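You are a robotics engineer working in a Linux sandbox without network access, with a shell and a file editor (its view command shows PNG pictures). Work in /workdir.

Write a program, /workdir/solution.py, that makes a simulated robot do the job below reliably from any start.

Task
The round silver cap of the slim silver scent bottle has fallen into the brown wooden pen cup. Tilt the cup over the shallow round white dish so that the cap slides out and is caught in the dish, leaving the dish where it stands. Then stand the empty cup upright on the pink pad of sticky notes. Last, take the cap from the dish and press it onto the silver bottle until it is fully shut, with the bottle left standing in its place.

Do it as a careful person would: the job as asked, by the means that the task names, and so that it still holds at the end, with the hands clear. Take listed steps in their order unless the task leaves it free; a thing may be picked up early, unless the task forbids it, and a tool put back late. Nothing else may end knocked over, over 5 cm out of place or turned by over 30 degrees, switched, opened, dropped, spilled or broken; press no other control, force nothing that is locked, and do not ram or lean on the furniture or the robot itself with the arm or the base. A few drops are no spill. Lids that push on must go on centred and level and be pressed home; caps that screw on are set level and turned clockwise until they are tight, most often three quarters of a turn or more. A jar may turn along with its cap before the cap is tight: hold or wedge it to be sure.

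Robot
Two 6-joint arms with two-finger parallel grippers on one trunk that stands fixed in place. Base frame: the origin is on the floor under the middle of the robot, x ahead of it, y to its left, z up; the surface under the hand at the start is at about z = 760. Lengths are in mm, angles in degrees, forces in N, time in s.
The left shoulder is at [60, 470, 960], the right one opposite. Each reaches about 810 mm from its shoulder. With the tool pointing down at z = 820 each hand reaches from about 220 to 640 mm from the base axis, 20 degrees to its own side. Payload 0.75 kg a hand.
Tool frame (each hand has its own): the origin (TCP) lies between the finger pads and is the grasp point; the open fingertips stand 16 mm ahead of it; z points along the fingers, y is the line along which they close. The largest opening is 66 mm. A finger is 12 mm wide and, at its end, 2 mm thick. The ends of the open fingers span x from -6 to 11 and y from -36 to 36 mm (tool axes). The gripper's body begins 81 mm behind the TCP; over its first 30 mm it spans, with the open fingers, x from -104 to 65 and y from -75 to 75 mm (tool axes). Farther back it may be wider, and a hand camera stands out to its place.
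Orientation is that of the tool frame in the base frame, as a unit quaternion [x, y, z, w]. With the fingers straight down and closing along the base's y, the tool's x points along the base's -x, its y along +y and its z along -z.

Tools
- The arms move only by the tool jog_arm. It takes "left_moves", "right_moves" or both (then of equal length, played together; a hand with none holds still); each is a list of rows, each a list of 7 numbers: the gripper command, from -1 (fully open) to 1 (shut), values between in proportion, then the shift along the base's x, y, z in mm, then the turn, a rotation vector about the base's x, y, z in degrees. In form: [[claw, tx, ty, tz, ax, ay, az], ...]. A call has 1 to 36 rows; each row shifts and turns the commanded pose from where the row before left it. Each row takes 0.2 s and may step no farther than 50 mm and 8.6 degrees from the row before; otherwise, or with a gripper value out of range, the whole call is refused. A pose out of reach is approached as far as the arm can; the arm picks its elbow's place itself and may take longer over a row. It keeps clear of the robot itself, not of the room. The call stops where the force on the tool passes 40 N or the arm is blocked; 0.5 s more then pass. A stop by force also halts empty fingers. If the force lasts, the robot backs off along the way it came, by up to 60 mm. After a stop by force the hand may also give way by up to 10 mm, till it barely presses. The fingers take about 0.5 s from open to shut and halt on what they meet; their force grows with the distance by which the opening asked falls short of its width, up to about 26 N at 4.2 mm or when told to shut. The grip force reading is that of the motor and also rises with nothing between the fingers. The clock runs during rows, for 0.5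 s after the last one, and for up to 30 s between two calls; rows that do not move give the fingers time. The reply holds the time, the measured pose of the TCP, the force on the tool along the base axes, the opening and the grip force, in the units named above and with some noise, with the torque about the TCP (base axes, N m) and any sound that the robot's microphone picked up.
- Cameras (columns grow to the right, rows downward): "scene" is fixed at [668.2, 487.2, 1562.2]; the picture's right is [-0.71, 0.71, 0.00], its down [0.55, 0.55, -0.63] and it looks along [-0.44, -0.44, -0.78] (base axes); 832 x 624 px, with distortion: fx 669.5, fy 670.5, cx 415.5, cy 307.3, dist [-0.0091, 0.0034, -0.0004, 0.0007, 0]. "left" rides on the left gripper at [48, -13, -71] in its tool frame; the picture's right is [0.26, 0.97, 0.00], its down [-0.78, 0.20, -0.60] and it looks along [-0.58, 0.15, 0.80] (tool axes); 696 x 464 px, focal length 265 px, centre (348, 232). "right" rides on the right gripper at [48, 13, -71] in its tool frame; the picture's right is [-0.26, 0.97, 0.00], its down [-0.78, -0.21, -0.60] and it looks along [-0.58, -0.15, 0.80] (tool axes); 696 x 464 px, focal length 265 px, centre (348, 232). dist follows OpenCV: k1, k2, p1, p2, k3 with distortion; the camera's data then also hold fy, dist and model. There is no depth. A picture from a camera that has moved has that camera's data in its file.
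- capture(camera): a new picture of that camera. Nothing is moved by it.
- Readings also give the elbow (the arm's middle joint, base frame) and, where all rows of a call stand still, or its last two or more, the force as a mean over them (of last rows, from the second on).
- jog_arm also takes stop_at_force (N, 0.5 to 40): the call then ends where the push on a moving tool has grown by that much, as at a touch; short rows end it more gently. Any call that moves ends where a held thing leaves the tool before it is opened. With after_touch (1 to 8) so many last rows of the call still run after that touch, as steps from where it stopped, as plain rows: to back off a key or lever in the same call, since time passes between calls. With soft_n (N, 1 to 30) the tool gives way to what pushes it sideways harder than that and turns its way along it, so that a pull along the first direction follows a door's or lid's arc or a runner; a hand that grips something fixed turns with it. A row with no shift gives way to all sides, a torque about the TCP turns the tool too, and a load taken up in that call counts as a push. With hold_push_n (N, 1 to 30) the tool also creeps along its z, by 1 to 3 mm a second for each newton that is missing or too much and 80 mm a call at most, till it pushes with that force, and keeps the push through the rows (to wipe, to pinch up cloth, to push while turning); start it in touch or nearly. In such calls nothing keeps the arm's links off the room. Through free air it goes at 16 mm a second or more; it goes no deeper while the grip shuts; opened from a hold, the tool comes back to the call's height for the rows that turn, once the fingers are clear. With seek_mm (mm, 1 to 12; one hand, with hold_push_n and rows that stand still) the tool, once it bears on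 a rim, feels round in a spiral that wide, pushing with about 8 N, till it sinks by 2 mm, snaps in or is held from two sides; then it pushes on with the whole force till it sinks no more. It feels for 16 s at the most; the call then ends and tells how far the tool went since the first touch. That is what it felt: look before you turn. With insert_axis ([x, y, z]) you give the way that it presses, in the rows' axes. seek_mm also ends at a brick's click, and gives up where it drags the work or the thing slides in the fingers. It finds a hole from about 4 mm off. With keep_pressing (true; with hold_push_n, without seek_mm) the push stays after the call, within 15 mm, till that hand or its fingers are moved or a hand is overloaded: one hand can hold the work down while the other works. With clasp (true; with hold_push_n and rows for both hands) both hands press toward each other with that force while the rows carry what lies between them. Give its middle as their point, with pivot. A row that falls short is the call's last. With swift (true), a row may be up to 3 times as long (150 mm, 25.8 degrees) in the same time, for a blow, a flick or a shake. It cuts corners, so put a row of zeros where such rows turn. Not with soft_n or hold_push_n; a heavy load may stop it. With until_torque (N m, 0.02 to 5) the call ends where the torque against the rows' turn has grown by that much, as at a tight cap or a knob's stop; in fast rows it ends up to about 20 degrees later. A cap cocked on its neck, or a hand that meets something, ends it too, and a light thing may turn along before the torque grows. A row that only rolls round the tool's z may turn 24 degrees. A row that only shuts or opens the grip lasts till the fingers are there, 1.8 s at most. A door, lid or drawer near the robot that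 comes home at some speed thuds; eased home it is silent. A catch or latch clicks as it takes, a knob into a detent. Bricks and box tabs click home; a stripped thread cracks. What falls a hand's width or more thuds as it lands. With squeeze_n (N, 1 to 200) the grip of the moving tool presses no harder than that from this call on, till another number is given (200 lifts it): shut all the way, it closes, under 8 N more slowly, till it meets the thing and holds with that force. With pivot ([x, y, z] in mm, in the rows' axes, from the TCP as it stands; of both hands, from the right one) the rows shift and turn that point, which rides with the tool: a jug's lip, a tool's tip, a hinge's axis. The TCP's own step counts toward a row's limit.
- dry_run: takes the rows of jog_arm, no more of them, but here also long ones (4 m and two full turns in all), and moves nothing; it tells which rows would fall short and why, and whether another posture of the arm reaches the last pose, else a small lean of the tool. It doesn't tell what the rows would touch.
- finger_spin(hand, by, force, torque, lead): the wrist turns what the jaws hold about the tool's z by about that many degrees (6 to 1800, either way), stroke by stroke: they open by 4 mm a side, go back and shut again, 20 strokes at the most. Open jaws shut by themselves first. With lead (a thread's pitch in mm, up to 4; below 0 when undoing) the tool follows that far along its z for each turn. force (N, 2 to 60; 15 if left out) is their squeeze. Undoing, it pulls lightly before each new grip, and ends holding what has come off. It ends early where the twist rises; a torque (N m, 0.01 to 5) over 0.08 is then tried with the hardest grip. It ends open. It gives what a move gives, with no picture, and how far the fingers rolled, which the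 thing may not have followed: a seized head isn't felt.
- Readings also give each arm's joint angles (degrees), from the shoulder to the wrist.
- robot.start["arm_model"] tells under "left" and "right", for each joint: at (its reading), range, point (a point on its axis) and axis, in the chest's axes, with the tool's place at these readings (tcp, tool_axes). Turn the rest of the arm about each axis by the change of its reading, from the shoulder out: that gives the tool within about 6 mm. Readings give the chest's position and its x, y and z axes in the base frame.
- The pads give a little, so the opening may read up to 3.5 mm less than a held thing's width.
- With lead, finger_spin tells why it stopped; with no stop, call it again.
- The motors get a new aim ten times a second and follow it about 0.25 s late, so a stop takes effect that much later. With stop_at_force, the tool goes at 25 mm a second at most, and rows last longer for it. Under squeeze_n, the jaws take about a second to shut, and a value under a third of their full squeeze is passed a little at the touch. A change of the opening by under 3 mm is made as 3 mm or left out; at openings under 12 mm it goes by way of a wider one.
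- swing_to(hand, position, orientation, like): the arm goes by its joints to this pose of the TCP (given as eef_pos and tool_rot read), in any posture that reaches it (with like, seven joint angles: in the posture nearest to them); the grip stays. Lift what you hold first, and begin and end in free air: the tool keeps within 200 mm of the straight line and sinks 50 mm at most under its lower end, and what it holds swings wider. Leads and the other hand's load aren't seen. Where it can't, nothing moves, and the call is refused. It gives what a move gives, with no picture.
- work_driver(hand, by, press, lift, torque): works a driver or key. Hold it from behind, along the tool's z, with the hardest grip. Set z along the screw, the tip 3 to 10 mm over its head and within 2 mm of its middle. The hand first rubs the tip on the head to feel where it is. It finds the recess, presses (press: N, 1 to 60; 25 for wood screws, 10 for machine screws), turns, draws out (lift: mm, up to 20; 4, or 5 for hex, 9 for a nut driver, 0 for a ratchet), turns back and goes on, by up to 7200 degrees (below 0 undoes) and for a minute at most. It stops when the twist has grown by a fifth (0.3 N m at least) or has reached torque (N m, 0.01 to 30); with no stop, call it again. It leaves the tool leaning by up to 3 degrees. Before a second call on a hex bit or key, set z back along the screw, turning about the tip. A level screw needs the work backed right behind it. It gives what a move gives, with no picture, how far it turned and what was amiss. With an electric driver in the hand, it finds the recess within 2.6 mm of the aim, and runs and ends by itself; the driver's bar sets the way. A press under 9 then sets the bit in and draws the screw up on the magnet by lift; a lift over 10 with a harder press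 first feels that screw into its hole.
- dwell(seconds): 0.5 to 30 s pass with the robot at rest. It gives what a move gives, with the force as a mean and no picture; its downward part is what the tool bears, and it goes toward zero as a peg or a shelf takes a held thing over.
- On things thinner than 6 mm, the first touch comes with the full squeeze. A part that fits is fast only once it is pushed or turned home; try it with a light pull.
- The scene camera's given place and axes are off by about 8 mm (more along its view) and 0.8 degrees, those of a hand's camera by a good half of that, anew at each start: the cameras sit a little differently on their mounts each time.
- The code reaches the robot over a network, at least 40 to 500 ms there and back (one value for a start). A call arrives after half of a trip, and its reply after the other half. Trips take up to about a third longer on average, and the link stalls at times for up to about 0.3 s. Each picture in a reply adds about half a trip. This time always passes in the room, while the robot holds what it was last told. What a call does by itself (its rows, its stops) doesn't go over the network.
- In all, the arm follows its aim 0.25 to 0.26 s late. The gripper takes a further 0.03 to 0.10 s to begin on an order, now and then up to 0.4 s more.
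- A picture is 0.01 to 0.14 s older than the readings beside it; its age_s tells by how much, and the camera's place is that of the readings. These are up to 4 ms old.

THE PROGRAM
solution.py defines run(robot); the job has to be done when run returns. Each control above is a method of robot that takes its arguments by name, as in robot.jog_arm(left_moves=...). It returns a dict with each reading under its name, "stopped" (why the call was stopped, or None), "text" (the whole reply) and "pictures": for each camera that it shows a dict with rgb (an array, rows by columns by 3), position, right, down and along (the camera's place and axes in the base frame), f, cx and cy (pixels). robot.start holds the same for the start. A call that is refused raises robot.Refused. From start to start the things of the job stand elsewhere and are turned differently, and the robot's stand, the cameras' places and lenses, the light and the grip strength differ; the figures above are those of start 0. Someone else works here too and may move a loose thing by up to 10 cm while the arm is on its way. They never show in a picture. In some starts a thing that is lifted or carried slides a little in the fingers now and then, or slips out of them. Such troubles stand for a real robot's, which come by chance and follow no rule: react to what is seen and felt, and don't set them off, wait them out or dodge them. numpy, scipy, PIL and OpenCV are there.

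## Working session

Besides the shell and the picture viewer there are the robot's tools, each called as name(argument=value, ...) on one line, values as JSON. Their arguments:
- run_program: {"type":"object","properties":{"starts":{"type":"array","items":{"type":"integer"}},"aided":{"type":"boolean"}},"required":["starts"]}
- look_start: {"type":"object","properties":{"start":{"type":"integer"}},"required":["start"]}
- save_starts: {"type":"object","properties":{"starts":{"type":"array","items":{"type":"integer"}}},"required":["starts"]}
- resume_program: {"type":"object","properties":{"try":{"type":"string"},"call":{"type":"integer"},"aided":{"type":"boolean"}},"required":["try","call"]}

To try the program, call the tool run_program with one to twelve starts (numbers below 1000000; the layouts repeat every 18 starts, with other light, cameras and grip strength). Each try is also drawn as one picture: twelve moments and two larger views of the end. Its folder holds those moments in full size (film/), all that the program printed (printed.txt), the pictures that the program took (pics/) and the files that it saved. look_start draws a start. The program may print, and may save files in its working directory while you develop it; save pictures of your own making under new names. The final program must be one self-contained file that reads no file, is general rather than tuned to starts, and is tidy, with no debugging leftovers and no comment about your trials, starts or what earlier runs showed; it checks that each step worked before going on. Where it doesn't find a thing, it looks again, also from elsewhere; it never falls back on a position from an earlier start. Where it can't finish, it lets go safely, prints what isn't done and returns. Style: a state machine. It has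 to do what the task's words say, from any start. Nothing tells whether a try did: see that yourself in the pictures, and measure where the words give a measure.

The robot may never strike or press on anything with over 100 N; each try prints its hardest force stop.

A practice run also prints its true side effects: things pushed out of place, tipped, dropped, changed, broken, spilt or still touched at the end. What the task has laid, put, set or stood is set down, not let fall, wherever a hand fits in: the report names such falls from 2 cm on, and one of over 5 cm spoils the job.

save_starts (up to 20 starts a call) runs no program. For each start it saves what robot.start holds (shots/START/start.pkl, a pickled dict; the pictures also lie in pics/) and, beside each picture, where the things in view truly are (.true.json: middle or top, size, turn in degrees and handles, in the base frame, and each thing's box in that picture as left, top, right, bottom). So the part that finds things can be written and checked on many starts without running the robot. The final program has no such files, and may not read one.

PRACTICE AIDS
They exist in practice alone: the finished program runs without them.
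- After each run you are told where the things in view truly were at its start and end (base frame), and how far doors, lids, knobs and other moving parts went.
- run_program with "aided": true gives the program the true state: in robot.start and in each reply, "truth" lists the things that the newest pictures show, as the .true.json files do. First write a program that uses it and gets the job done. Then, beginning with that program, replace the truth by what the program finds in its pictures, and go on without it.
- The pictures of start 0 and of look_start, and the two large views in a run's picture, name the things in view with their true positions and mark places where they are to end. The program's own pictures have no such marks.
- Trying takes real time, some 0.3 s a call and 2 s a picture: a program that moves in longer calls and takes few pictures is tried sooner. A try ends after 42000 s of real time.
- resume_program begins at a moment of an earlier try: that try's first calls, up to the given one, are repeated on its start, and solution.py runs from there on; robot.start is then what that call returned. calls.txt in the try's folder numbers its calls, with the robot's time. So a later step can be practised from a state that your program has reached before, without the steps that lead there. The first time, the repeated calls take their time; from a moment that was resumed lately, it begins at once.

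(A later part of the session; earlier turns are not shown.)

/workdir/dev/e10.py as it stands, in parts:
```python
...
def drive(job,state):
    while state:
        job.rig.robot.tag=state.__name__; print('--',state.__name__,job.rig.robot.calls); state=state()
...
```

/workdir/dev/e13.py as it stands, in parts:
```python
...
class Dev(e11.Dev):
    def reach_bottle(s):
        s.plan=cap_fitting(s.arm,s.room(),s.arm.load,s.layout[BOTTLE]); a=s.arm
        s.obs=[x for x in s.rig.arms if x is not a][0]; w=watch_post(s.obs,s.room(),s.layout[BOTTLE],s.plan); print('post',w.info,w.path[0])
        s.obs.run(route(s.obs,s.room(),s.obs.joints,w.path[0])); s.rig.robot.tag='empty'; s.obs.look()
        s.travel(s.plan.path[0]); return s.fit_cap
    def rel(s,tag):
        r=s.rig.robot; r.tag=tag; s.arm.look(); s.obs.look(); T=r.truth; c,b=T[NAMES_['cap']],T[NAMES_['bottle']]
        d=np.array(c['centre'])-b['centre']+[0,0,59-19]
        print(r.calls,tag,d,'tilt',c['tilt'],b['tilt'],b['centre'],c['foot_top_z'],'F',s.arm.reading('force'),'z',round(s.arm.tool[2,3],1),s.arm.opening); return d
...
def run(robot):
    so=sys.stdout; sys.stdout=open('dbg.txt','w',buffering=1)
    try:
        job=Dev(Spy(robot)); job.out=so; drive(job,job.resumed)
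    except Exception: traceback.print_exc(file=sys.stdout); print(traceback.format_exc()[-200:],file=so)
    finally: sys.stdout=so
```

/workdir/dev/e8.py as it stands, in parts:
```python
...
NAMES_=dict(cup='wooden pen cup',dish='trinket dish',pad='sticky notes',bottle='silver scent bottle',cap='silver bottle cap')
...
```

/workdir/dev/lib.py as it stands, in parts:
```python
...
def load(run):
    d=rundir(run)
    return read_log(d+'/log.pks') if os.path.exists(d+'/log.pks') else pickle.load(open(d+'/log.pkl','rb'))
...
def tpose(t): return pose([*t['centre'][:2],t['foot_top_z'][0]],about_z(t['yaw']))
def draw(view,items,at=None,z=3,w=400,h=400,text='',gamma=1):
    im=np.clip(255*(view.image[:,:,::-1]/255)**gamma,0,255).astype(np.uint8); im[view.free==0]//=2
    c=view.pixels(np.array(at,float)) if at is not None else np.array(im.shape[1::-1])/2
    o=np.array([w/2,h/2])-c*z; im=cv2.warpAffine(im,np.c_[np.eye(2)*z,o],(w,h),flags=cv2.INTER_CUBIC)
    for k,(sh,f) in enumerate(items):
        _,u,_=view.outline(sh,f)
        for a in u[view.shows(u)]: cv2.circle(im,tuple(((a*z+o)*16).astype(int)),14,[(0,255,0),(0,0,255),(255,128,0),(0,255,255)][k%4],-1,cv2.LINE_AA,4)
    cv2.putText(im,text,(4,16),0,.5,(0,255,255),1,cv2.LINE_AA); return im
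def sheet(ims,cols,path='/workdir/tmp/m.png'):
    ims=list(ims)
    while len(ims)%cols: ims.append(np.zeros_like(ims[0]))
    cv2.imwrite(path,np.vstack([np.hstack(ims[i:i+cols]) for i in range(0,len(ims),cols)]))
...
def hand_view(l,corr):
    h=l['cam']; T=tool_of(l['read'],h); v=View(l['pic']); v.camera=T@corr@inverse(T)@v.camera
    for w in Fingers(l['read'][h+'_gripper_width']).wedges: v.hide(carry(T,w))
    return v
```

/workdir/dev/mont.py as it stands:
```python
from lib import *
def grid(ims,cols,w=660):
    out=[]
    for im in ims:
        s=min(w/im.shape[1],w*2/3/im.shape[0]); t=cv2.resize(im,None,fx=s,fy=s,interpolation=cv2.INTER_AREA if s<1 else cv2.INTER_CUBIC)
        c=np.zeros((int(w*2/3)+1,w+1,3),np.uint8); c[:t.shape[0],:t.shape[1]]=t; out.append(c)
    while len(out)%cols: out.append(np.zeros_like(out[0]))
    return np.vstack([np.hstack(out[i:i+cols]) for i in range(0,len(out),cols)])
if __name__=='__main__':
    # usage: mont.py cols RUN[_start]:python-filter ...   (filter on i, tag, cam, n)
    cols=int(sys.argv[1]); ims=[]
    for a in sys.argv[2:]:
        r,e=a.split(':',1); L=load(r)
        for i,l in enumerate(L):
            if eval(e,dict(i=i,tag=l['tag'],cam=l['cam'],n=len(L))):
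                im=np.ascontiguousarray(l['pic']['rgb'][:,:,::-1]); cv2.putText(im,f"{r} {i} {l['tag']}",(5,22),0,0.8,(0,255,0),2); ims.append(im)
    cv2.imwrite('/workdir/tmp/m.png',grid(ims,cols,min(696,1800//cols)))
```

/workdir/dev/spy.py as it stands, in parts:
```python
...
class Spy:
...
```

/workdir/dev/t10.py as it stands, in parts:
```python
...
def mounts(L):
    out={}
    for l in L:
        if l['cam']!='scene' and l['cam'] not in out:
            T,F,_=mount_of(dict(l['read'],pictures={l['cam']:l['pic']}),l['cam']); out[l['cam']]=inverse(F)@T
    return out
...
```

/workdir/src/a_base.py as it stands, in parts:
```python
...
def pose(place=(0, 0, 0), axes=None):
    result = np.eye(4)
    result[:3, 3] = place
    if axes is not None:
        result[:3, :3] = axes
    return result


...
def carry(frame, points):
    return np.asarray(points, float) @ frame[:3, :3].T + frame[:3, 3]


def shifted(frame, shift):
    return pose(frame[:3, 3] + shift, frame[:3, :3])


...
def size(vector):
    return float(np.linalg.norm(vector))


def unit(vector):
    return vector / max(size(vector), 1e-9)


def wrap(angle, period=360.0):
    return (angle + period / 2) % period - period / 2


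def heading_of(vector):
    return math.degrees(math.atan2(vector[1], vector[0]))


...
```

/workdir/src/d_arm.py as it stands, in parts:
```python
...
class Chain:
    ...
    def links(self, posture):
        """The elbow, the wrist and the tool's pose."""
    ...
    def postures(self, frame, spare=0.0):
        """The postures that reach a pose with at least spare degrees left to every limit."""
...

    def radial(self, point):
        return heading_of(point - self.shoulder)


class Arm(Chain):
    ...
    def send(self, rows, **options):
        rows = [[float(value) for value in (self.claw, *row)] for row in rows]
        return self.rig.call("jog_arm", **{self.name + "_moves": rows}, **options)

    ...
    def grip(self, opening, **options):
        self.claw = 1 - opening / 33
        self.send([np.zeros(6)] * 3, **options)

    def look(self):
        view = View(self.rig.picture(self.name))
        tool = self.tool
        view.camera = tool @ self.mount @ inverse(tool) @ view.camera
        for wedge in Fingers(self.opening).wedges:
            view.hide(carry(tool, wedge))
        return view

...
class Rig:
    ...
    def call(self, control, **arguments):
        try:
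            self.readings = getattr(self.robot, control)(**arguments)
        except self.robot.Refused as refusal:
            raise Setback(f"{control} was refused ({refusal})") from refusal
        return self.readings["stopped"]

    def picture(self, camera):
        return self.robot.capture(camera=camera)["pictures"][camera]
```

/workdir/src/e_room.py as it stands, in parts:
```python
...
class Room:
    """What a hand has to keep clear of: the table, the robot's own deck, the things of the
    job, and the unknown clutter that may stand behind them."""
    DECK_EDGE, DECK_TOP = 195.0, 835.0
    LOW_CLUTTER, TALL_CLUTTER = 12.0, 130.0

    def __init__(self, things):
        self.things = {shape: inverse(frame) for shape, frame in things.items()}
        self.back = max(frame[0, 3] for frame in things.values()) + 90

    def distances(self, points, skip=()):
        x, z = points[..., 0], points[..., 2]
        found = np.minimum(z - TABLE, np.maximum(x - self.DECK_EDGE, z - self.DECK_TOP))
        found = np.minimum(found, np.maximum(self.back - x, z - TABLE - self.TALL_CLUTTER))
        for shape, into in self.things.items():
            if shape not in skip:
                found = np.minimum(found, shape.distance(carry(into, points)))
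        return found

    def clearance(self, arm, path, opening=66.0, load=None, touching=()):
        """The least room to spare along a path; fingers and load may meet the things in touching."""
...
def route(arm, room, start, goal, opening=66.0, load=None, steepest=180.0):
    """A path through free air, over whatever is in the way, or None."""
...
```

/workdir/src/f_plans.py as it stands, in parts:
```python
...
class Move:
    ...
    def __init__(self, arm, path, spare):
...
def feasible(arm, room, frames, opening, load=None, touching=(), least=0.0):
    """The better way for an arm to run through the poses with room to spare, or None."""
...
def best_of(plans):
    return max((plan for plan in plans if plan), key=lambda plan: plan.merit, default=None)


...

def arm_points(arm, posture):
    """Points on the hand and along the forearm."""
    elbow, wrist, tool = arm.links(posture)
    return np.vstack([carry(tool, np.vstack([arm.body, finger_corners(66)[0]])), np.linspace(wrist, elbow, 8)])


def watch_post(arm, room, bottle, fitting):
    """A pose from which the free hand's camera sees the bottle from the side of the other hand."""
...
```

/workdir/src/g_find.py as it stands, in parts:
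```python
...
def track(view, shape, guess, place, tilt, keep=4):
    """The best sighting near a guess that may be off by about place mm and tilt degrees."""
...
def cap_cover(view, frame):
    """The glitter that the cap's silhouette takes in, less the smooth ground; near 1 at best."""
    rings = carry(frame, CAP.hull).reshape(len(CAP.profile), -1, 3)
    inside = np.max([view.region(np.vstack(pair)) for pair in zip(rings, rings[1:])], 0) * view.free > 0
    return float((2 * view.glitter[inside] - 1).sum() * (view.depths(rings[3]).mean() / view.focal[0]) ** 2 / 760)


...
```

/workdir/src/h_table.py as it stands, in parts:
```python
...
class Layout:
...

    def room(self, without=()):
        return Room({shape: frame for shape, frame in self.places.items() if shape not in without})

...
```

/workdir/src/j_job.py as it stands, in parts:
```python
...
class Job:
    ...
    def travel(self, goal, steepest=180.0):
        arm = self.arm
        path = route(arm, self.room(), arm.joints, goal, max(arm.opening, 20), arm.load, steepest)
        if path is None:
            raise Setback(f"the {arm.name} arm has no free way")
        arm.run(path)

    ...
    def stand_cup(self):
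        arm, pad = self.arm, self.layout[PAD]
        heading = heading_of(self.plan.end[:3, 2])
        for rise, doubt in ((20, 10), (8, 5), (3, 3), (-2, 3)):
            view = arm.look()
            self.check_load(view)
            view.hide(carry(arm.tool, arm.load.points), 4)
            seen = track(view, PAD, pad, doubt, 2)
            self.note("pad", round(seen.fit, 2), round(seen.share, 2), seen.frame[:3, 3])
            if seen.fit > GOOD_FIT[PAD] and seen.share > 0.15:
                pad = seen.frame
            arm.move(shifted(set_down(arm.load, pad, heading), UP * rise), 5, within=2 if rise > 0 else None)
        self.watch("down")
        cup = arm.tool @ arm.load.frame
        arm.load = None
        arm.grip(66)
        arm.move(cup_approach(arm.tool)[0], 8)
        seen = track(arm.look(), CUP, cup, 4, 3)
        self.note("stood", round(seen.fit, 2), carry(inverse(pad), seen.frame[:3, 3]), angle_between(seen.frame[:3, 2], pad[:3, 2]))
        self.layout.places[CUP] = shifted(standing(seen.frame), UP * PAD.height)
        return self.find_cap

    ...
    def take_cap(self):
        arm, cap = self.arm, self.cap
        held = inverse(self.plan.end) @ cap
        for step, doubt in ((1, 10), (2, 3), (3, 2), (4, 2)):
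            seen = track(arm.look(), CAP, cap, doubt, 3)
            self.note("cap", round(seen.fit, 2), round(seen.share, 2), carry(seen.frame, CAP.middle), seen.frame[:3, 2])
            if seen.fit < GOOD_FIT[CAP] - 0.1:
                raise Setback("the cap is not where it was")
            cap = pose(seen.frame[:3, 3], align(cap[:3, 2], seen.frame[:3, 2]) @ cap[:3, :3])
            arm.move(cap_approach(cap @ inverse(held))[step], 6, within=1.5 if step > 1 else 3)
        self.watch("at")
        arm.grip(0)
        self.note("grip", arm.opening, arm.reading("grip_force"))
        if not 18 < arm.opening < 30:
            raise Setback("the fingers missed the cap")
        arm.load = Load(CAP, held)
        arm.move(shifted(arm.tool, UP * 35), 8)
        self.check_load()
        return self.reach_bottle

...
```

View /workdir/runs/018_start2/film.png

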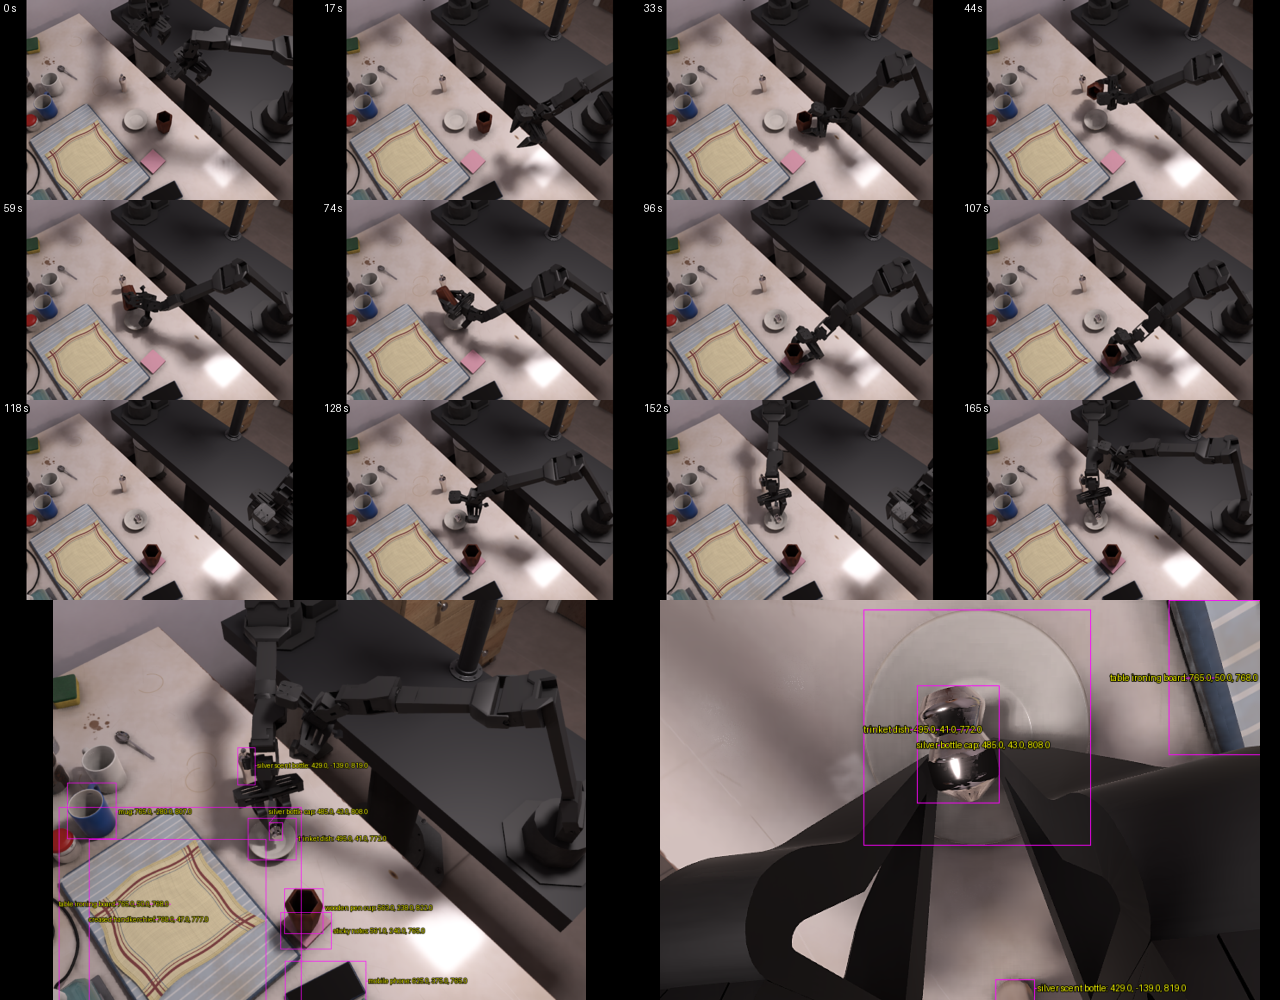

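```bash
cd /workdir && python3 - <<'E'
s=open('src/e_room.py').read()
s=s.replace('''    """What a hand has to keep clear of: the table, the robot's own deck, the things of the
    job, and the unknown clutter that may stand behind them."""''','''    """What a hand has to keep clear of: the table, the robot's own deck, the things of the job,
    the unknown clutter that may stand behind them, and balls that cover the other arm."""''')
s=s.replace('''    def __init__(self, things):
''','''    def __init__(self, things, balls=()):
        self.balls = balls
''')
s=s.replace('''                found = np.minimum(found, shape.distance(carry(into, points)))
''','''                found = np.minimum(found, shape.distance(carry(into, points)))
        for middle, radius in self.balls:
            found = np.minimum(found, np.linalg.norm(points - middle, axis=-1) - radius)
''')
open('src/e_room.py','w').write(s)
s=open('src/d_arm.py').read()
s=s.replace('''    def radial(self, point):''','''    def balls(self, posture):
        """Balls that cover the forearm and the hand, with some room to spare."""
        elbow, wrist, tool = self.links(posture)
        hand = [((0, 0, -10), 50), ((0, 40, -80), 70), ((0, -40, -80), 70), ((-70, 0, -105), 60),
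                ((50, 13 * self.sign, -80), 50), ((0, 0, -150), 70)]
        return [(carry(tool, place), radius) for place, radius in hand] + [(p, 70) for p in np.linspace(wrist, elbow, 5)]

    def radial(self, point):''')
open('src/d_arm.py','w').write(s)
s=open('src/h_table.py').read()
s=s.replace('''    def room(self, without=()):
        return Room({shape: frame for shape, frame in self.places.items() if shape not in without})''','''    def room(self, without=(), balls=()):
        return Room({shape: frame for shape, frame in self.places.items() if shape not in without}, balls)''')
open('src/h_table.py','w').write(s)
s=open('src/f_plans.py').read()
a=s.index('def arm_points')
s=s[:a]+'''def watch_post(arm, room, bottle, across):
    """A pose from which the free hand's camera sees the bottle, looking across the given heading."""
    moves = []
    for swing, pitch, distance in itertools.product(range(-45, 46, 15), (40, 48, 56), (165, 195, 235)):
        axes = aim(arm.radial(bottle[:3, 3]) + swing, pitch)
        sight = axes @ unit(np.array([-0.5, -0.15 * arm.sign, 0.85]))
        eye = carry(bottle, UP * BOTTLE.height) - sight * distance
        apart = abs(wrap(heading_of(sight) - across))
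        move = 55 < apart < 135 and feasible(arm, room, [pose(eye - axes @ [48, 13 * arm.sign, -71], axes)], 66, least=5)
        if move:
            move.merit -= 0.2 * distance + 0.2 * abs(apart - 95) + 0.5 * pitch
            move.info = swing, pitch, distance, round(apart), round(move.spare)
            moves.append(move)
    return best_of(moves)
'''
open('src/f_plans.py','w').write(s)
s=open('dev/e13.py').read()
a=s.index("        s.obs=[x"); b=s.index("    def rel(")
s=s[:a]+'''        s.travel(s.plan.path[0]); s.obs=[x for x in s.rig.arms if x is not a][0]
        room=s.layout.room(balls=a.balls(s.plan.path[0])+a.balls(s.plan.path[-1])); w=watch_post(s.obs,room,s.layout[BOTTLE],s.plan.heading); print('post',w.info,w.path[0])
        s.obs.run(route(s.obs,room,s.obs.joints,w.path[0])); return s.fit_cap
'''+s[b:]
open('dev/e13.py','w').write(s)
E
cp dev/e13.py solution.py
```

```text
(no output)
```

resume_program(try="014_start2", call=71, aided=true)

```text
start 2: the program ran to its end; ended at 144 s after 10 calls; force stops 0; side effects: chrome scent/cap tipped; picture: runs/019_start2/film.png
truly, at the start (base frame, mm): wooden pen cup middle [422.0, 152.0, 812.0], turned -168.0 degrees; trinket dish middle [495.0, 41.0, 772.0], turned -1.0 degrees; sticky notes middle [561.0, 240.0, 765.0], turned 5.0 degrees; silver scent bottle middle [429.0, -139.0, 819.0], turned -4.0 degrees; silver bottle cap middle [422.0, 152.0, 787.0], turned -168.0 degrees
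truly, at the end (base frame, mm): wooden pen cup middle [563.0, 238.0, 822.0], turned -132.0 degrees; trinket dish middle [495.0, 41.0, 772.0], turned -1.0 degrees; sticky notes middle [561.0, 240.0, 765.0], turned 5.0 degrees; silver scent bottle middle [429.0, -139.0, 819.0], turned -4.0 degrees; silver bottle cap middle [483.0, 42.0, 780.0], turned -16.0 degrees; table ironing board middle [765.0, 50.0, 768.0], turned -90.0 degrees; creased handkerchief middle [768.0, 47.0, 777.0], its own corners [[626.0, 185.0, 778.0], [628.0, -74.0, 780.0], [893.0, -80.0, 777.0], [891.0, 179.0, 781.0]], 100% lying open; mobile phone middle [625.0, 375.0, 765.0], turned 76.0 degrees; mug middle [765.0, -280.0, 807.0], turned -125.0 degrees; mug middle [695.0, -380.0, 807.0], turned -80.0 degrees; power bank middle [615.0, 475.0, 771.0], turned 108.0 degrees
t.calls); state=state()
                                                                                            ~~~~~^^
  File "src", line 1397, in take_cap
S.Setback: the cap is not where it was
```

```bash
cd /workdir && cat runs/019*/dbg.txt | cut -c1-250 | tail -n +12
```

```text
    job=Dev(Spy(robot)); job.out=so; drive(job,job.resumed)
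                                     ~~~~~^^^^^^^^^^^^^^^^^
  File "/workdir/dev/e10.py", line 27, in drive
    job.rig.robot.tag=state.__name__; print('--',state.__name__,job.rig.robot.calls); state=state()
                                                                                            ~~~~~^^
  File "src", line 1397, in take_cap
S.Setback: the cap is not where it was
```

```bash
cd /workdir/dev && head -11 ../runs/019*/dbg.txt | cut -c1-200; cat > t19.py <<'E'
from lib import *
from t10 import mounts
ims=[]
L=load(18); M=mounts(L); cap=pose(np.array([481,42,780.6])-aim(-107,0)@CAP.middle,aim(-107,0))
for i,l in enumerate(L):
    if l['tag'] in('take_cap','at') and l['cam']!='scene':
        v=hand_view(l,M[l['cam']]); 
        if l['read']['right_gripper_width']<30: continue
        c=track(v,CAP,cap,4,3); print(i,round(c.fit,2),round(cap_cover(v,c.frame),2),size(v.eye-cap[:3,3]))
        ims+=[draw(v,it,carry(c.frame,CAP.middle),size(v.eye-cap[:3,3])/40,360,400,str(i)) for it in([(CAP,c.frame)],[])]
sheet(ims[::2]+ims[1::2],len(ims)//2)
E
python3 t19.py
```

```text
-- resumed 0
mount 1.1417325735703219 [ 3.99 -1.72 -5.77]
mount 1.3138267865261752 [-5.23 -1.34  4.71]
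-- find_cap 4
6 cap 0.72 1.0 [482.09  38.88 780.86] [-0.3  -0.95 -0.01] 0.8828856591120484 | cap [483.0, 42.0, 780.0] t90
-- reach_cap 6
6 plan right (25, 0) 35 [ 49.15  55.81  55.82   4.28  42.07 152.35] [ 34.04  18.29 130.33 -30.54 -36.3   16.97] | 
-- take_cap 9
10 cap 0.39 1.0 [481.8   42.27 778.41] [-0.3  -0.95 -0.  ] | cap [483.0, 42.0, 780.0] t90
Traceback (most recent call last):
  File "solution.py", line 36, in run
5 0.42 0.95 132.18359430175718
6 0.45 0.92 123.70880845381801
7 0.47 0.93 107.48639516023017
8 0.53 0.9 96.92993737198513
9 0.58 0.87 89.46401350544058
```

View /workdir/tmp/m.png

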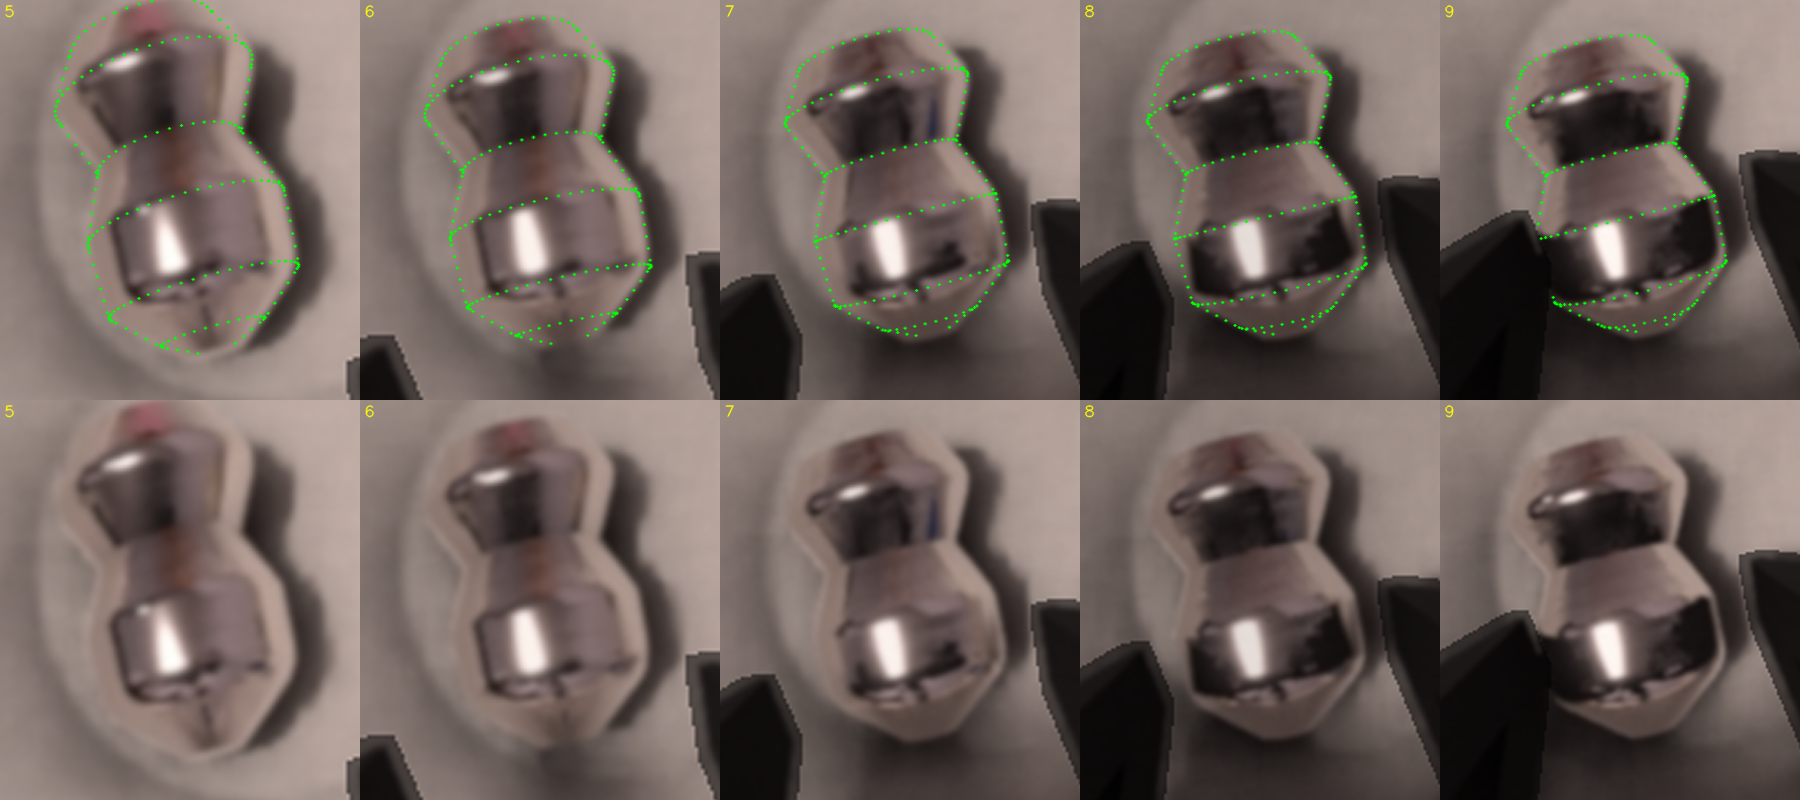

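```bash
cd /workdir && python3 - <<'E'
s=open('src/j_job.py').read()
s=s.replace('''            seen = track(arm.look(), CAP, cap, doubt, 3)
''','''            view = arm.look()
            seen = track(view, CAP, cap, doubt, 3)
''')
s=s.replace("if seen.fit < GOOD_FIT[CAP] - 0.1:","if seen.fit + cap_cover(view, seen.frame) < 0.9:")
open('src/j_job.py','w').write(s)
E
```

```text
(no output)
```

resume_program(try="014_start2", call=71, aided=true)

```text
start 2: the program ran to its end; ended at 228 s after 106 calls; force stops 1, the hardest at 40 N; side effects: none; picture: runs/020_start2/film.png
truly, at the start (base frame, mm): wooden pen cup middle [422.0, 152.0, 812.0], turned -168.0 degrees; trinket dish middle [495.0, 41.0, 772.0], turned -1.0 degrees; sticky notes middle [561.0, 240.0, 765.0], turned 5.0 degrees; silver scent bottle middle [429.0, -139.0, 819.0], turned -4.0 degrees; silver bottle cap middle [422.0, 152.0, 787.0], turned -168.0 degrees
truly, at the end (base frame, mm): wooden pen cup middle [563.0, 238.0, 822.0], turned -132.0 degrees; trinket dish middle [495.0, 41.0, 772.0], turned -1.0 degrees; sticky notes middle [561.0, 240.0, 765.0], turned 5.0 degrees; silver scent bottle middle [426.0, -143.0, 819.0], turned -3.0 degrees; silver bottle cap middle [426.0, -143.0, 887.0], turned 159.0 degrees; teaspoon middle [590.0, -420.0, 767.0], turned -78.0 degrees; mug middle [695.0, -380.0, 807.0], turned -80.0 degrees; mug middle [765.0, -280.0, 807.0], turned -125.0 degrees; creased handkerchief middle [768.0, 47.0, 777.0], its own corners [[626.0, 185.0, 778.0], [628.0, -74.0, 780.0], [893.0, -80.0, 777.0], [891.0, 179.0, 781.0]], 100% lying open; table ironing board middle [765.0, 50.0, 768.0], turned -90.0 degrees
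truly, parts that move: dial turns from 0 (shut) to 355 (open) degrees: 0 at the start, 0 to 0 on the way, 0 at the end
```

```bash
cd /workdir && cat runs/020*/dbg.txt | cut -c1-250 | tail -n +12
```

```text
18 cap 0.55 1.0 [480.71  42.84 780.43] [-0.31 -0.95  0.03] | cap [483.0, 42.0, 780.0] t90
21 cap at | cap [483.0, 42.0, 780.0] t90
22 grip 23.9 20.6 | 
24 load 0.59 0.76 (array([0.61, 0.31, 0.04]), array([-0.3 ,  0.24,  0.66])) 23.9 | cap [483.0, 43.0, 808.0] t89
-- reach_bottle 24
post (-15, 40, 165, 119, 23) [ 53.59  37.14  80.3   48.24  21.12 -59.8 ]
-- fit_cap 29
heading 53.423908127839894 [ 22.82   9.15 139.53 -46.99 -40.75  24.59]
31 beside [-11. -79. 117.] tilt 2 0 [429.0, -139.0, 819.0] [876.0, 915.0] F [3.0, 1.1, 6.3] z 907.2 23.9
35 h135 [  4. -12. 154.] tilt 2 0 [429.0, -139.0, 819.0] [913.0, 952.0] F [11.5, 6.7, -6.5] z 943.5 23.9
39 h128 [ -1.   1. 133.] tilt 2 0 [429.0, -139.0, 819.0] [892.0, 932.0] F [-8.6, -7.9, 3.4] z 924.0 23.9
43 h124 [  0.   0. 127.] tilt 2 0 [429.0, -139.0, 819.0] [886.0, 926.0] F [0.1, 1.5, 3.7] z 918.3 23.9
54 over [  0.   0. 125.] tilt 3 0 [429.0, -139.0, 819.0] [884.0, 924.0] F [9.7, 6.7, -5.9] z 916.4 23.9
56 side [  0.   0. 125.] tilt 3 0 [429.0, -139.0, 819.0] [884.0, 924.0] F [9.7, 6.7, -5.9] z 916.4 23.9
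60 side [  1.  -1. 122.] tilt 2 0 [429.0, -139.0, 819.0] [882.0, 921.0] F [-2.7, -3.0, 4.0] z 914.0 23.9
69 side(0, 0) [  1.   1. 124.] tilt 2 0 [429.0, -139.0, 819.0] [883.0, 922.0] F [-6.2, -7.2, 3.6] z 913.9 23.9
72 down4 [  1.   2. 122.] tilt 2 0 [429.0, -139.0, 819.0] [881.0, 920.0] F [3.9, 1.4, 5.5] z 912.5 23.9
75 down8 [  0.   3. 118.] tilt 2 0 [429.0, -139.0, 819.0] [877.0, 916.0] F [-4.3, -3.2, 6.9] z 908.6 23.9
78 down12 [  0.   3. 118.] tilt 4 1 [430.0, -140.0, 819.0] [877.0, 917.0] F [-7.8, -5.7, 10.4] z 908.3 23.9
81 down16 [  3.   4. 111.] tilt 28 4 [427.0, -143.0, 820.0] [868.0, 915.0] F [-1.5, -1.3, 9.7] z 900.7 23.4
time: 209.5
left_eef_pos: [393.9, -71.7, 882.9]
left_tool_rot: [0.549, 0.728, -0.249, 0.326]
left_force: [-9.4, 13.8, 4.8]
left_mean force: [-10.14, 13.56, 4.62]
left_torque: [0.13, 0.08, -0.16]
left_gripper_width: 65.8
left_grip_force: 0.1
left_joint angles: [53.5, 37.9, 0.0, 80.8, 47.2, 21.2, -59.
84 press5 [  3.   4. 111.] tilt 28 4 [427.0, -143.0, 820.0] [868.0, 915.0] F [-1.3, -1.8, 9.0] z 900.6 23.4
time: 212.2
left_eef_pos: [393.9, -71.7, 882.9]
left_tool_rot: [0.549, 0.728, -0.249, 0.326]
left_force: [-10.0, 13.4, 5.2]
left_mean force: [-10.2, 13.53, 4.51]
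left_torque: [0.12, 0.08, -0.14]
left_gripper_width: 65.8
left_grip_force: 0.0
left_joint angles: [53.5, 37.9, 0.0, 80.8, 47.2, 21.2, -59.
87 press10 [  4.   4. 111.] tilt 29 4 [427.0, -143.0, 820.0] [868.0, 915.0] F [-0.6, -0.3, 13.4] z 900.3 23.4
time: 215.0
left_eef_pos: [393.9, -71.7, 882.9]
left_tool_rot: [0.549, 0.728, -0.249, 0.326]
left_force: [-9.6, 13.6, 5.2]
left_mean force: [-9.92, 13.55, 4.67]
left_torque: [0.12, 0.09, -0.2]
left_gripper_width: 65.8
left_grip_force: 0.1
left_joint angles: [53.5, 37.9, 0.0, 80.8, 47.2, 21.2, -59.1]
90 press15 [  5.   5. 111.] tilt 30 3 [428.0, -143.0, 820.0] [867.0, 915.0] F [-6.5, -4.2, 22.2] z 899.7 23.4
time: 217.8
left_eef_pos: [393.9, -71.8, 882.9]
left_tool_rot: [0.549, 0.728, -0.249, 0.326]
left_force: [-10.2, 13.1, 5.4]
left_mean force: [-9.89, 13.5, 4.59]
left_torque: [0.14, 0.08, -0.17]
left_gripper_width: 65.8
left_grip_force: 0.1
left_joint angles: [53.5, 37.9, 0.0, 80.8, 47.2, 21.2, -59.1
93 press20 [  4.   8. 112.] tilt 30 0 [428.0, -143.0, 819.0] [867.0, 914.0] F [-0.8, 1.5, 14.4] z 871.9 19.0
time: 220.6
left_eef_pos: [393.9, -71.8, 882.9]
left_tool_rot: [0.549, 0.728, -0.249, 0.326]
left_force: [-9.8, 13.1, 4.1]
left_mean force: [-10.02, 13.35, 4.69]
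left_torque: [0.17, 0.08, -0.15]
left_gripper_width: 65.8
left_grip_force: 0.1
left_joint angles: [53.6, 37.9, 0.0, 80.8, 47.2, 21.2, -59.
96 press25 [  5.  10. 111.] tilt 27 3 [430.0, -141.0, 820.0] [868.0, 914.0] F [-11.3, -6.7, 35.0] z 871.5 18.7
   [call 97 stopped in row 3 (right hand): the force on the tool passed its limit at 40 N (the readings are from after the stop); the commanded pose is now the measured one [] ]
time: 222.3
left_eef_pos: [393.8, -72.0, 883.1]
left_tool_rot: [0.549, 0.728, -0.249, 0.326]
left_force: [1.2, -1.6, 1.0]
left_mean force: [-10.34, 13.79, 3.98]
left_torque: [-0.01, -0.14, 0.09]
left_gripper_width: 65.8
left_grip_force: 0.0
left_joint angles: [53.6, 37.9, 0.0, 80.8, 47.5, 21.2, -59.
99 press30 [  5.  10. 111.] tilt 26 4 [431.0, -140.0, 820.0] [868.0, 915.0] F [-0.6, 1.1, -2.0] z 871.5 18.7
102 open [  0.   0. 108.] tilt 0 0 [426.0, -143.0, 819.0] [868.0, 906.0] F [1.6, 0.4, -2.3] z 871.5 39.6
105 away [  0.   0. 108.] tilt 0 0 [426.0, -143.0, 819.0] [868.0, 906.0] F [9.1, 8.2, -8.4] z 903.4 39.6
```

```bash
cd /workdir/dev && python3 mont.py 4 "20:tag in('beside','over','down8','down16','press25','away') and cam!='scene'"
```

```text
(no output)
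```

View /workdir/tmp/m.png

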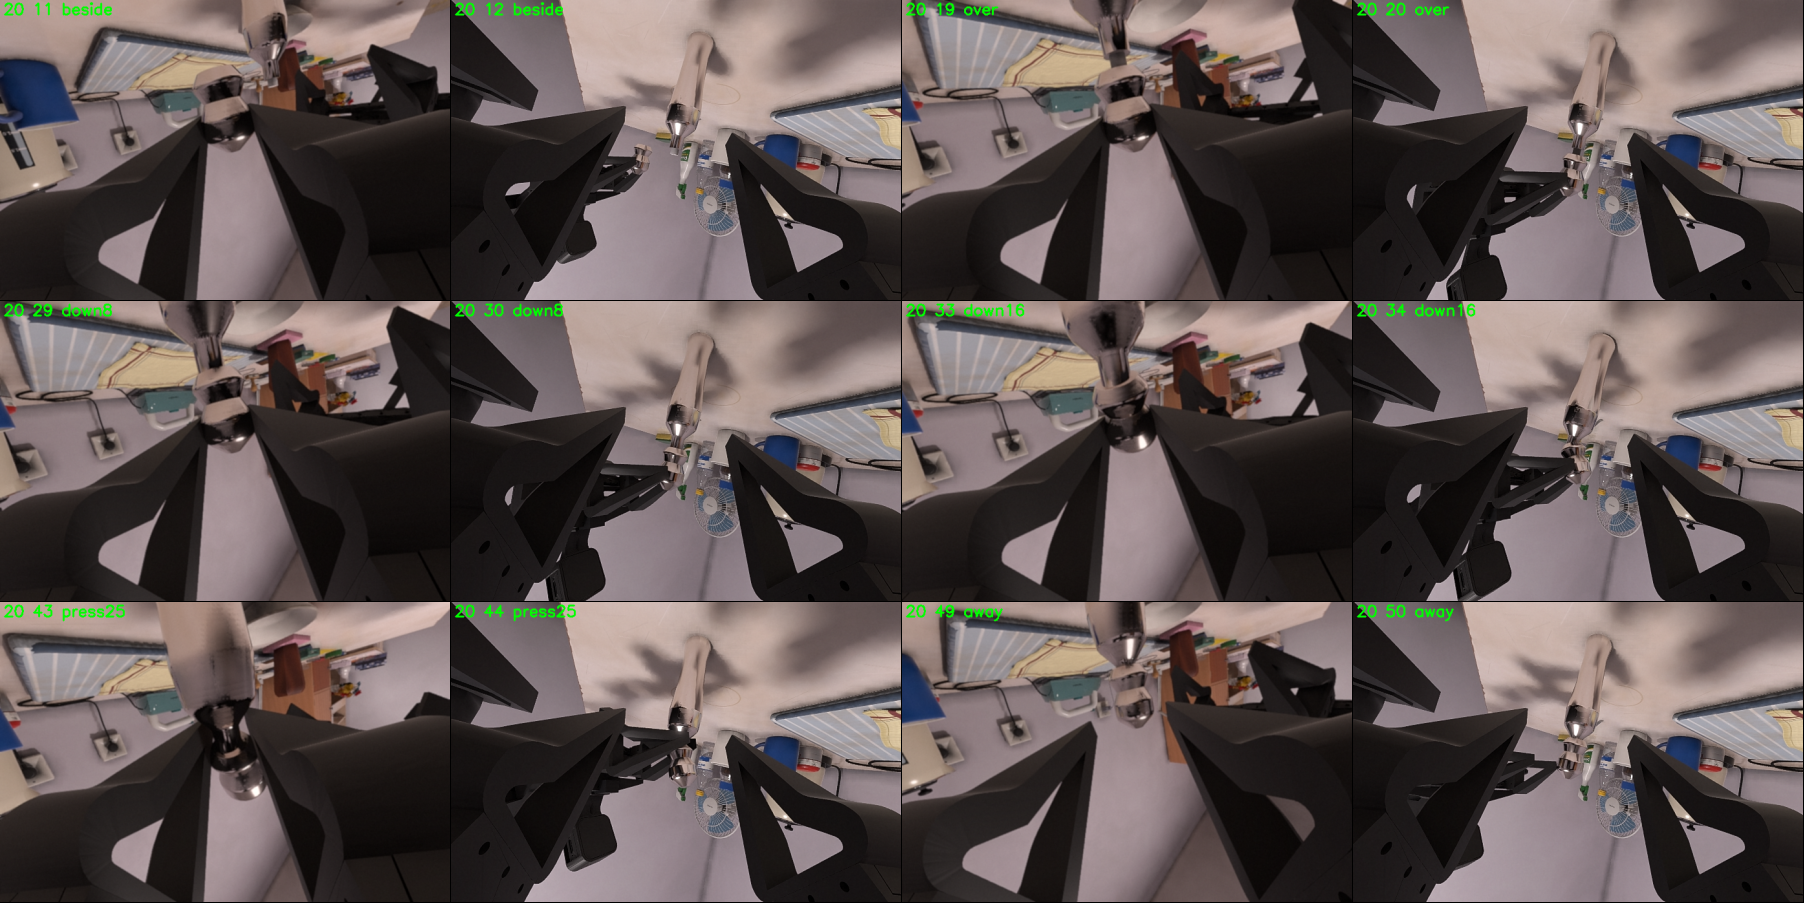

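```bash
cd /workdir && tail -2 runs/020*/calls.txt; cat > dev/e14.py <<'E'
import sys; sys.path.insert(0,'/workdir/dev')
from lib import *
from e8 import tell,NAMES_
from e10 import drive
import e13,traceback
class Dev(e13.Dev):
    def resumed(s):
        s.rig.call('dwell',seconds=.5); r=s.rig.robot; s.obs,s.arm=s.rig.arms; a=s.arm
        a.mount=pose([-5.23,-1.34,4.71]); s.obs.mount=pose([3.99,-1.72,-5.77]); a.claw=-.2
        s.rel('start'); B=tpose(r.truth[NAMES_['bottle']]); top=carry(B,UP*146)
        a.move(shifted(a.tool,UP*50),10); a.grip(0); ax=aim(a.radial(top),75)
        a.move(pose(top+UP*35-ax@[3,0,16],ax),10,within=2)
        for h,d in((20,10),(8,3),(4,2),(4,2)):
            r.tag='top'; v=a.look(); b=track(v,BOTTLE,B,d,2); B=b.frame; print(round(b.fit,2),B[:3,3]); s.obs.look(); top=carry(B,UP*146)
            a.move(pose(top+UP*h-ax@[3,0,16],ax),5,within=1)
        t0=a.tool
        for dz in range(2,26,2):
            a.move(shifted(t0,-UP*dz),3); s.rel(f'down{dz}')
        a.move(t0,5); s.rel('up'); s.rig.picture('scene')
def run(robot):
    so=sys.stdout; sys.stdout=open('dbg.txt','w',buffering=1)
    try:
        job=Dev(Spy(robot)); job.out=so; drive(job,job.resumed)
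    except Exception: traceback.print_exc(file=sys.stdout); print(traceback.format_exc()[-200:],file=so)
    finally: sys.stdout=so
E
cp dev/e14.py solution.py
```

```text
176 227.5 s capture
177 227.7 s capture
```

resume_program(try="020_start2", call=176, aided=true)

```text
start 2: the program ran to its end; ended at 232 s after 5 calls; force stops 1, the hardest at 40 N; side effects: none; picture: runs/021_start2/film.png
truly, at the start (base frame, mm): wooden pen cup middle [422.0, 152.0, 812.0], turned -168.0 degrees; trinket dish middle [495.0, 41.0, 772.0], turned -1.0 degrees; sticky notes middle [561.0, 240.0, 765.0], turned 5.0 degrees; silver scent bottle middle [429.0, -139.0, 819.0], turned -4.0 degrees; silver bottle cap middle [422.0, 152.0, 787.0], turned -168.0 degrees
truly, at the end (base frame, mm): wooden pen cup middle [563.0, 238.0, 822.0], turned -132.0 degrees; trinket dish middle [495.0, 41.0, 772.0], turned -1.0 degrees; sticky notes middle [561.0, 240.0, 765.0], turned 5.0 degrees; silver scent bottle middle [426.0, -143.0, 819.0], turned -3.0 degrees; silver bottle cap middle [426.0, -143.0, 887.0], turned 159.0 degrees; teaspoon middle [590.0, -420.0, 767.0], turned -78.0 degrees; mug middle [695.0, -380.0, 807.0], turned -80.0 degrees; creased handkerchief middle [768.0, 47.0, 777.0], its own corners [[626.0, 185.0, 778.0], [628.0, -74.0, 780.0], [893.0, -80.0, 777.0], [891.0, 179.0, 781.0]], 100% lying open; table ironing board middle [765.0, 50.0, 768.0], turned -90.0 degrees; mug middle [765.0, -280.0, 807.0], turned -125.0 degrees
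truly, parts that move: dial turns from 0 (shut) to 355 (open) degrees: 0 at the start, 0 to 0 on the way, 0 at the end; kettle switch turns from 0 (shut) to 14 (open) degrees: 0 at the start, 0 to 0 on the way, 0 at the end
x@[3,0,16],ax),10,within=2)
    ~~~~~~^^^^^^^^^^^^^^^^^^^^^^^^^^^^^^^^^^^^^^^^^^^^
  File "src", line 629, in move
  File "src", line 624, in line
S.Setback: the right arm cannot make a straight move
```

```bash
cd /workdir && cat runs/021*/dbg.txt | cut -c1-250
```

```text
-- resumed 0
3 start [  0.   0. 108.] tilt 0 0 [426.0, -143.0, 819.0] [868.0, 906.0] F [8.9, 8.3, -8.3] z 903.5 39.6
Traceback (most recent call last):
  File "solution.py", line 23, in run
    job=Dev(Spy(robot)); job.out=so; drive(job,job.resumed)
                                     ~~~~~^^^^^^^^^^^^^^^^^
  File "/workdir/dev/e10.py", line 27, in drive
    job.rig.robot.tag=state.__name__; print('--',state.__name__,job.rig.robot.calls); state=state()
                                                                                            ~~~~~^^
  File "solution.py", line 12, in resumed
    a.move(pose(top+UP*35-ax@[3,0,16],ax),10,within=2)
    ~~~~~~^^^^^^^^^^^^^^^^^^^^^^^^^^^^^^^^^^^^^^^^^^^^
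  File "src", line 629, in move
  File "src", line 624, in line
S.Setback: the right arm cannot make a straight move
```

```bash
cd /workdir && python3 - <<'E'
s=open('dev/e14.py').read()
s=s.replace("a.move(pose(top+UP*35-ax@[3,0,16],ax),10,within=2)","s.layout.places[BOTTLE]=B; q=max(a.postures(pose(top+UP*45-ax@[3,0,16],ax)),key=a.leeway); print(q); s.travel(q)")
open('dev/e14.py','w').write(s)
E
cp dev/e14.py solution.py
```

```text
(no output)
```

resume_program(try="020_start2", call=176, aided=true)

```text
start 2: the program ran to its end; ended at 274 s after 64 calls; force stops 1, the hardest at 44 N; side effects: chrome scent/cap is still touched; picture: runs/022_start2/film.png
truly, at the start (base frame, mm): wooden pen cup middle [422.0, 152.0, 812.0], turned -168.0 degrees; trinket dish middle [495.0, 41.0, 772.0], turned -1.0 degrees; sticky notes middle [561.0, 240.0, 765.0], turned 5.0 degrees; silver scent bottle middle [429.0, -139.0, 819.0], turned -4.0 degrees; silver bottle cap middle [422.0, 152.0, 787.0], turned -168.0 degrees
truly, at the end (base frame, mm): wooden pen cup middle [563.0, 238.0, 822.0], turned -132.0 degrees; trinket dish middle [495.0, 41.0, 772.0], turned -1.0 degrees; sticky notes middle [561.0, 240.0, 765.0], turned 5.0 degrees; silver scent bottle middle [427.0, -142.0, 819.0], turned -3.0 degrees; silver bottle cap middle [428.0, -140.0, 885.0], turned 159.0 degrees; mug middle [695.0, -380.0, 807.0], turned -80.0 degrees; teaspoon middle [590.0, -420.0, 767.0], turned -78.0 degrees; mug middle [765.0, -280.0, 807.0], turned -125.0 degrees; creased handkerchief middle [768.0, 47.0, 777.0], its own corners [[626.0, 185.0, 778.0], [628.0, -74.0, 780.0], [893.0, -80.0, 777.0], [891.0, 179.0, 781.0]], 100% lying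 open; table ironing board middle [765.0, 50.0, 768.0], turned -90.0 degrees
truly, parts that move: dial turns from 0 (shut) to 355 (open) degrees: 0 at the start, 0 to 0 on the way, 0 at the end
S.Setback: the right arm was stopped (stopped in row 4 (right hand): the force on the tool passed its limit at 44 N (the readings are from after the stop); the commanded pose is now the measured one)
```

```bash
cd /workdir && cat runs/022*/dbg.txt | cut -c1-250
```

```text
-- resumed 0
3 start [  0.   0. 108.] tilt 0 0 [426.0, -143.0, 819.0] [868.0, 906.0] F [8.6, 7.7, -8.8] z 903.3 39.6
[41.78 17.14 86.08  0.   61.79  0.  ]
0.47 [ 432.62 -140.5   763.61]
0.52 [ 429.73 -141.77  764.48]
0.45 [ 428.87 -141.95  764.54]
0.42 [ 428.63 -142.77  765.85]
33 down2 [  0.   0. 108.] tilt 0 0 [426.0, -143.0, 819.0] [868.0, 906.0] F [1.9, 1.0, 5.0] z 931.2 0.0
36 down4 [  0.   0. 108.] tilt 0 0 [426.0, -143.0, 819.0] [868.0, 906.0] F [2.9, 3.0, 5.7] z 928.7 0.0
39 down6 [  0.   0. 108.] tilt 0 0 [426.0, -143.0, 819.0] [868.0, 906.0] F [2.9, 2.7, 7.1] z 926.1 0.0
42 down8 [  0.   0. 108.] tilt 0 0 [426.0, -143.0, 819.0] [868.0, 906.0] F [-2.8, -2.2, 4.8] z 923.2 0.0
45 down10 [  1.   0. 108.] tilt 1 0 [426.0, -143.0, 819.0] [868.0, 906.0] F [-2.5, -3.2, 3.7] z 923.2 0.0
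48 down12 [  2.   1. 108.] tilt 7 0 [426.0, -143.0, 819.0] [866.0, 908.0] F [7.8, 6.6, 10.0] z 922.6 0.0
51 down14 [  1.   0. 107.] tilt 5 0 [426.0, -143.0, 819.0] [866.0, 907.0] F [5.2, 2.7, 10.7] z 922.3 0.0
   [call 52 None ['heard: snap'] ]
54 down16 [  2.   1. 105.] tilt 5 0 [426.0, -143.0, 819.0] [863.0, 904.0] F [8.1, 7.0, 15.3] z 919.5 0.0
57 down18 [  2.   1. 105.] tilt 5 0 [426.0, -143.0, 819.0] [863.0, 904.0] F [5.7, 4.4, 16.7] z 919.5 0.0
60 down20 [  2.   1. 105.] tilt 5 0 [426.0, -143.0, 819.0] [863.0, 904.0] F [6.4, 5.1, 23.8] z 919.5 0.0
63 down22 [  1.   2. 105.] tilt 5 0 [427.0, -143.0, 819.0] [863.0, 904.0] F [11.2, 10.3, 33.9] z 919.3 0.0
   [call 64 stopped in row 4 (right hand): the force on the tool passed its limit at 44 N (the readings are from after the stop); the commanded pose is now the measured one [] ]
Traceback (most recent call last):
  File "solution.py", line 23, in run
    job=Dev(Spy(robot)); job.out=so; drive(job,job.resumed)
                                     ~~~~~^^^^^^^^^^^^^^^^^
  File "/workdir/dev/e10.py", line 27, in drive
    job.rig.robot.tag=state.__name__; print('--',state.__name__,job.rig.robot.calls); state=state()
                                                                                            ~~~~~^^
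  File "solution.py", line 18, in resumed
    a.move(shifted(t0,-UP*dz),3); s.rel(f'down{dz}')
    ~~~~~~^^^^^^^^^^^^^^^^^^^^^^
  File "src", line 631, in move
S.Setback: the right arm was stopped (stopped in row 4 (right hand): the force on the tool passed its limit at 44 N (the readings are from after the stop); the commanded pose is now the measured one)
```

```bash
cd /workdir && tail -16 runs/022*/calls.txt; cat > dev/e15.py <<'E'
import sys; sys.path.insert(0,'/workdir/dev')
from lib import *
from e8 import tell,NAMES_
from e10 import drive
import e13,traceback
class Dev(e13.Dev):
    def resumed(s):
        s.rig.call('dwell',seconds=.5); r=s.rig.robot; s.obs,s.arm=s.rig.arms; a=s.arm
        a.mount=pose([-5.23,-1.34,4.71]); s.obs.mount=pose([3.99,-1.72,-5.77]); a.claw=1
        s.rel('start')
        for k in range(4): a.send([[0,0,6,0,0,0]]); s.rel('up')
        a.send([[0,0,10,0,0,0]]*3); a.grip(66); s.rel('up'); print(r.truth[NAMES_['cap']],r.truth[NAMES_['bottle']])
def run(robot):
    so=sys.stdout; sys.stdout=open('dbg.txt','w',buffering=1)
    try:
        job=Dev(Spy(robot)); job.out=so; drive(job,job.resumed)
    except Exception: traceback.print_exc(file=sys.stdout); print(traceback.format_exc()[-200:],file=so)
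    finally: sys.stdout=so
E
cp dev/e15.py solution.py
```

```text
225 264.7 s jog_arm
226 264.8 s capture
227 265.3 s capture
228 266.7 s jog_arm
229 266.8 s capture
230 267.1 s capture
231 268.2 s jog_arm
232 268.4 s capture
233 268.6 s capture
234 270.0 s jog_arm
235 270.1 s capture
236 270.4 s capture
237 272.0 s jog_arm
238 272.1 s capture
239 272.4 s capture
240 274.2 s jog_arm
```

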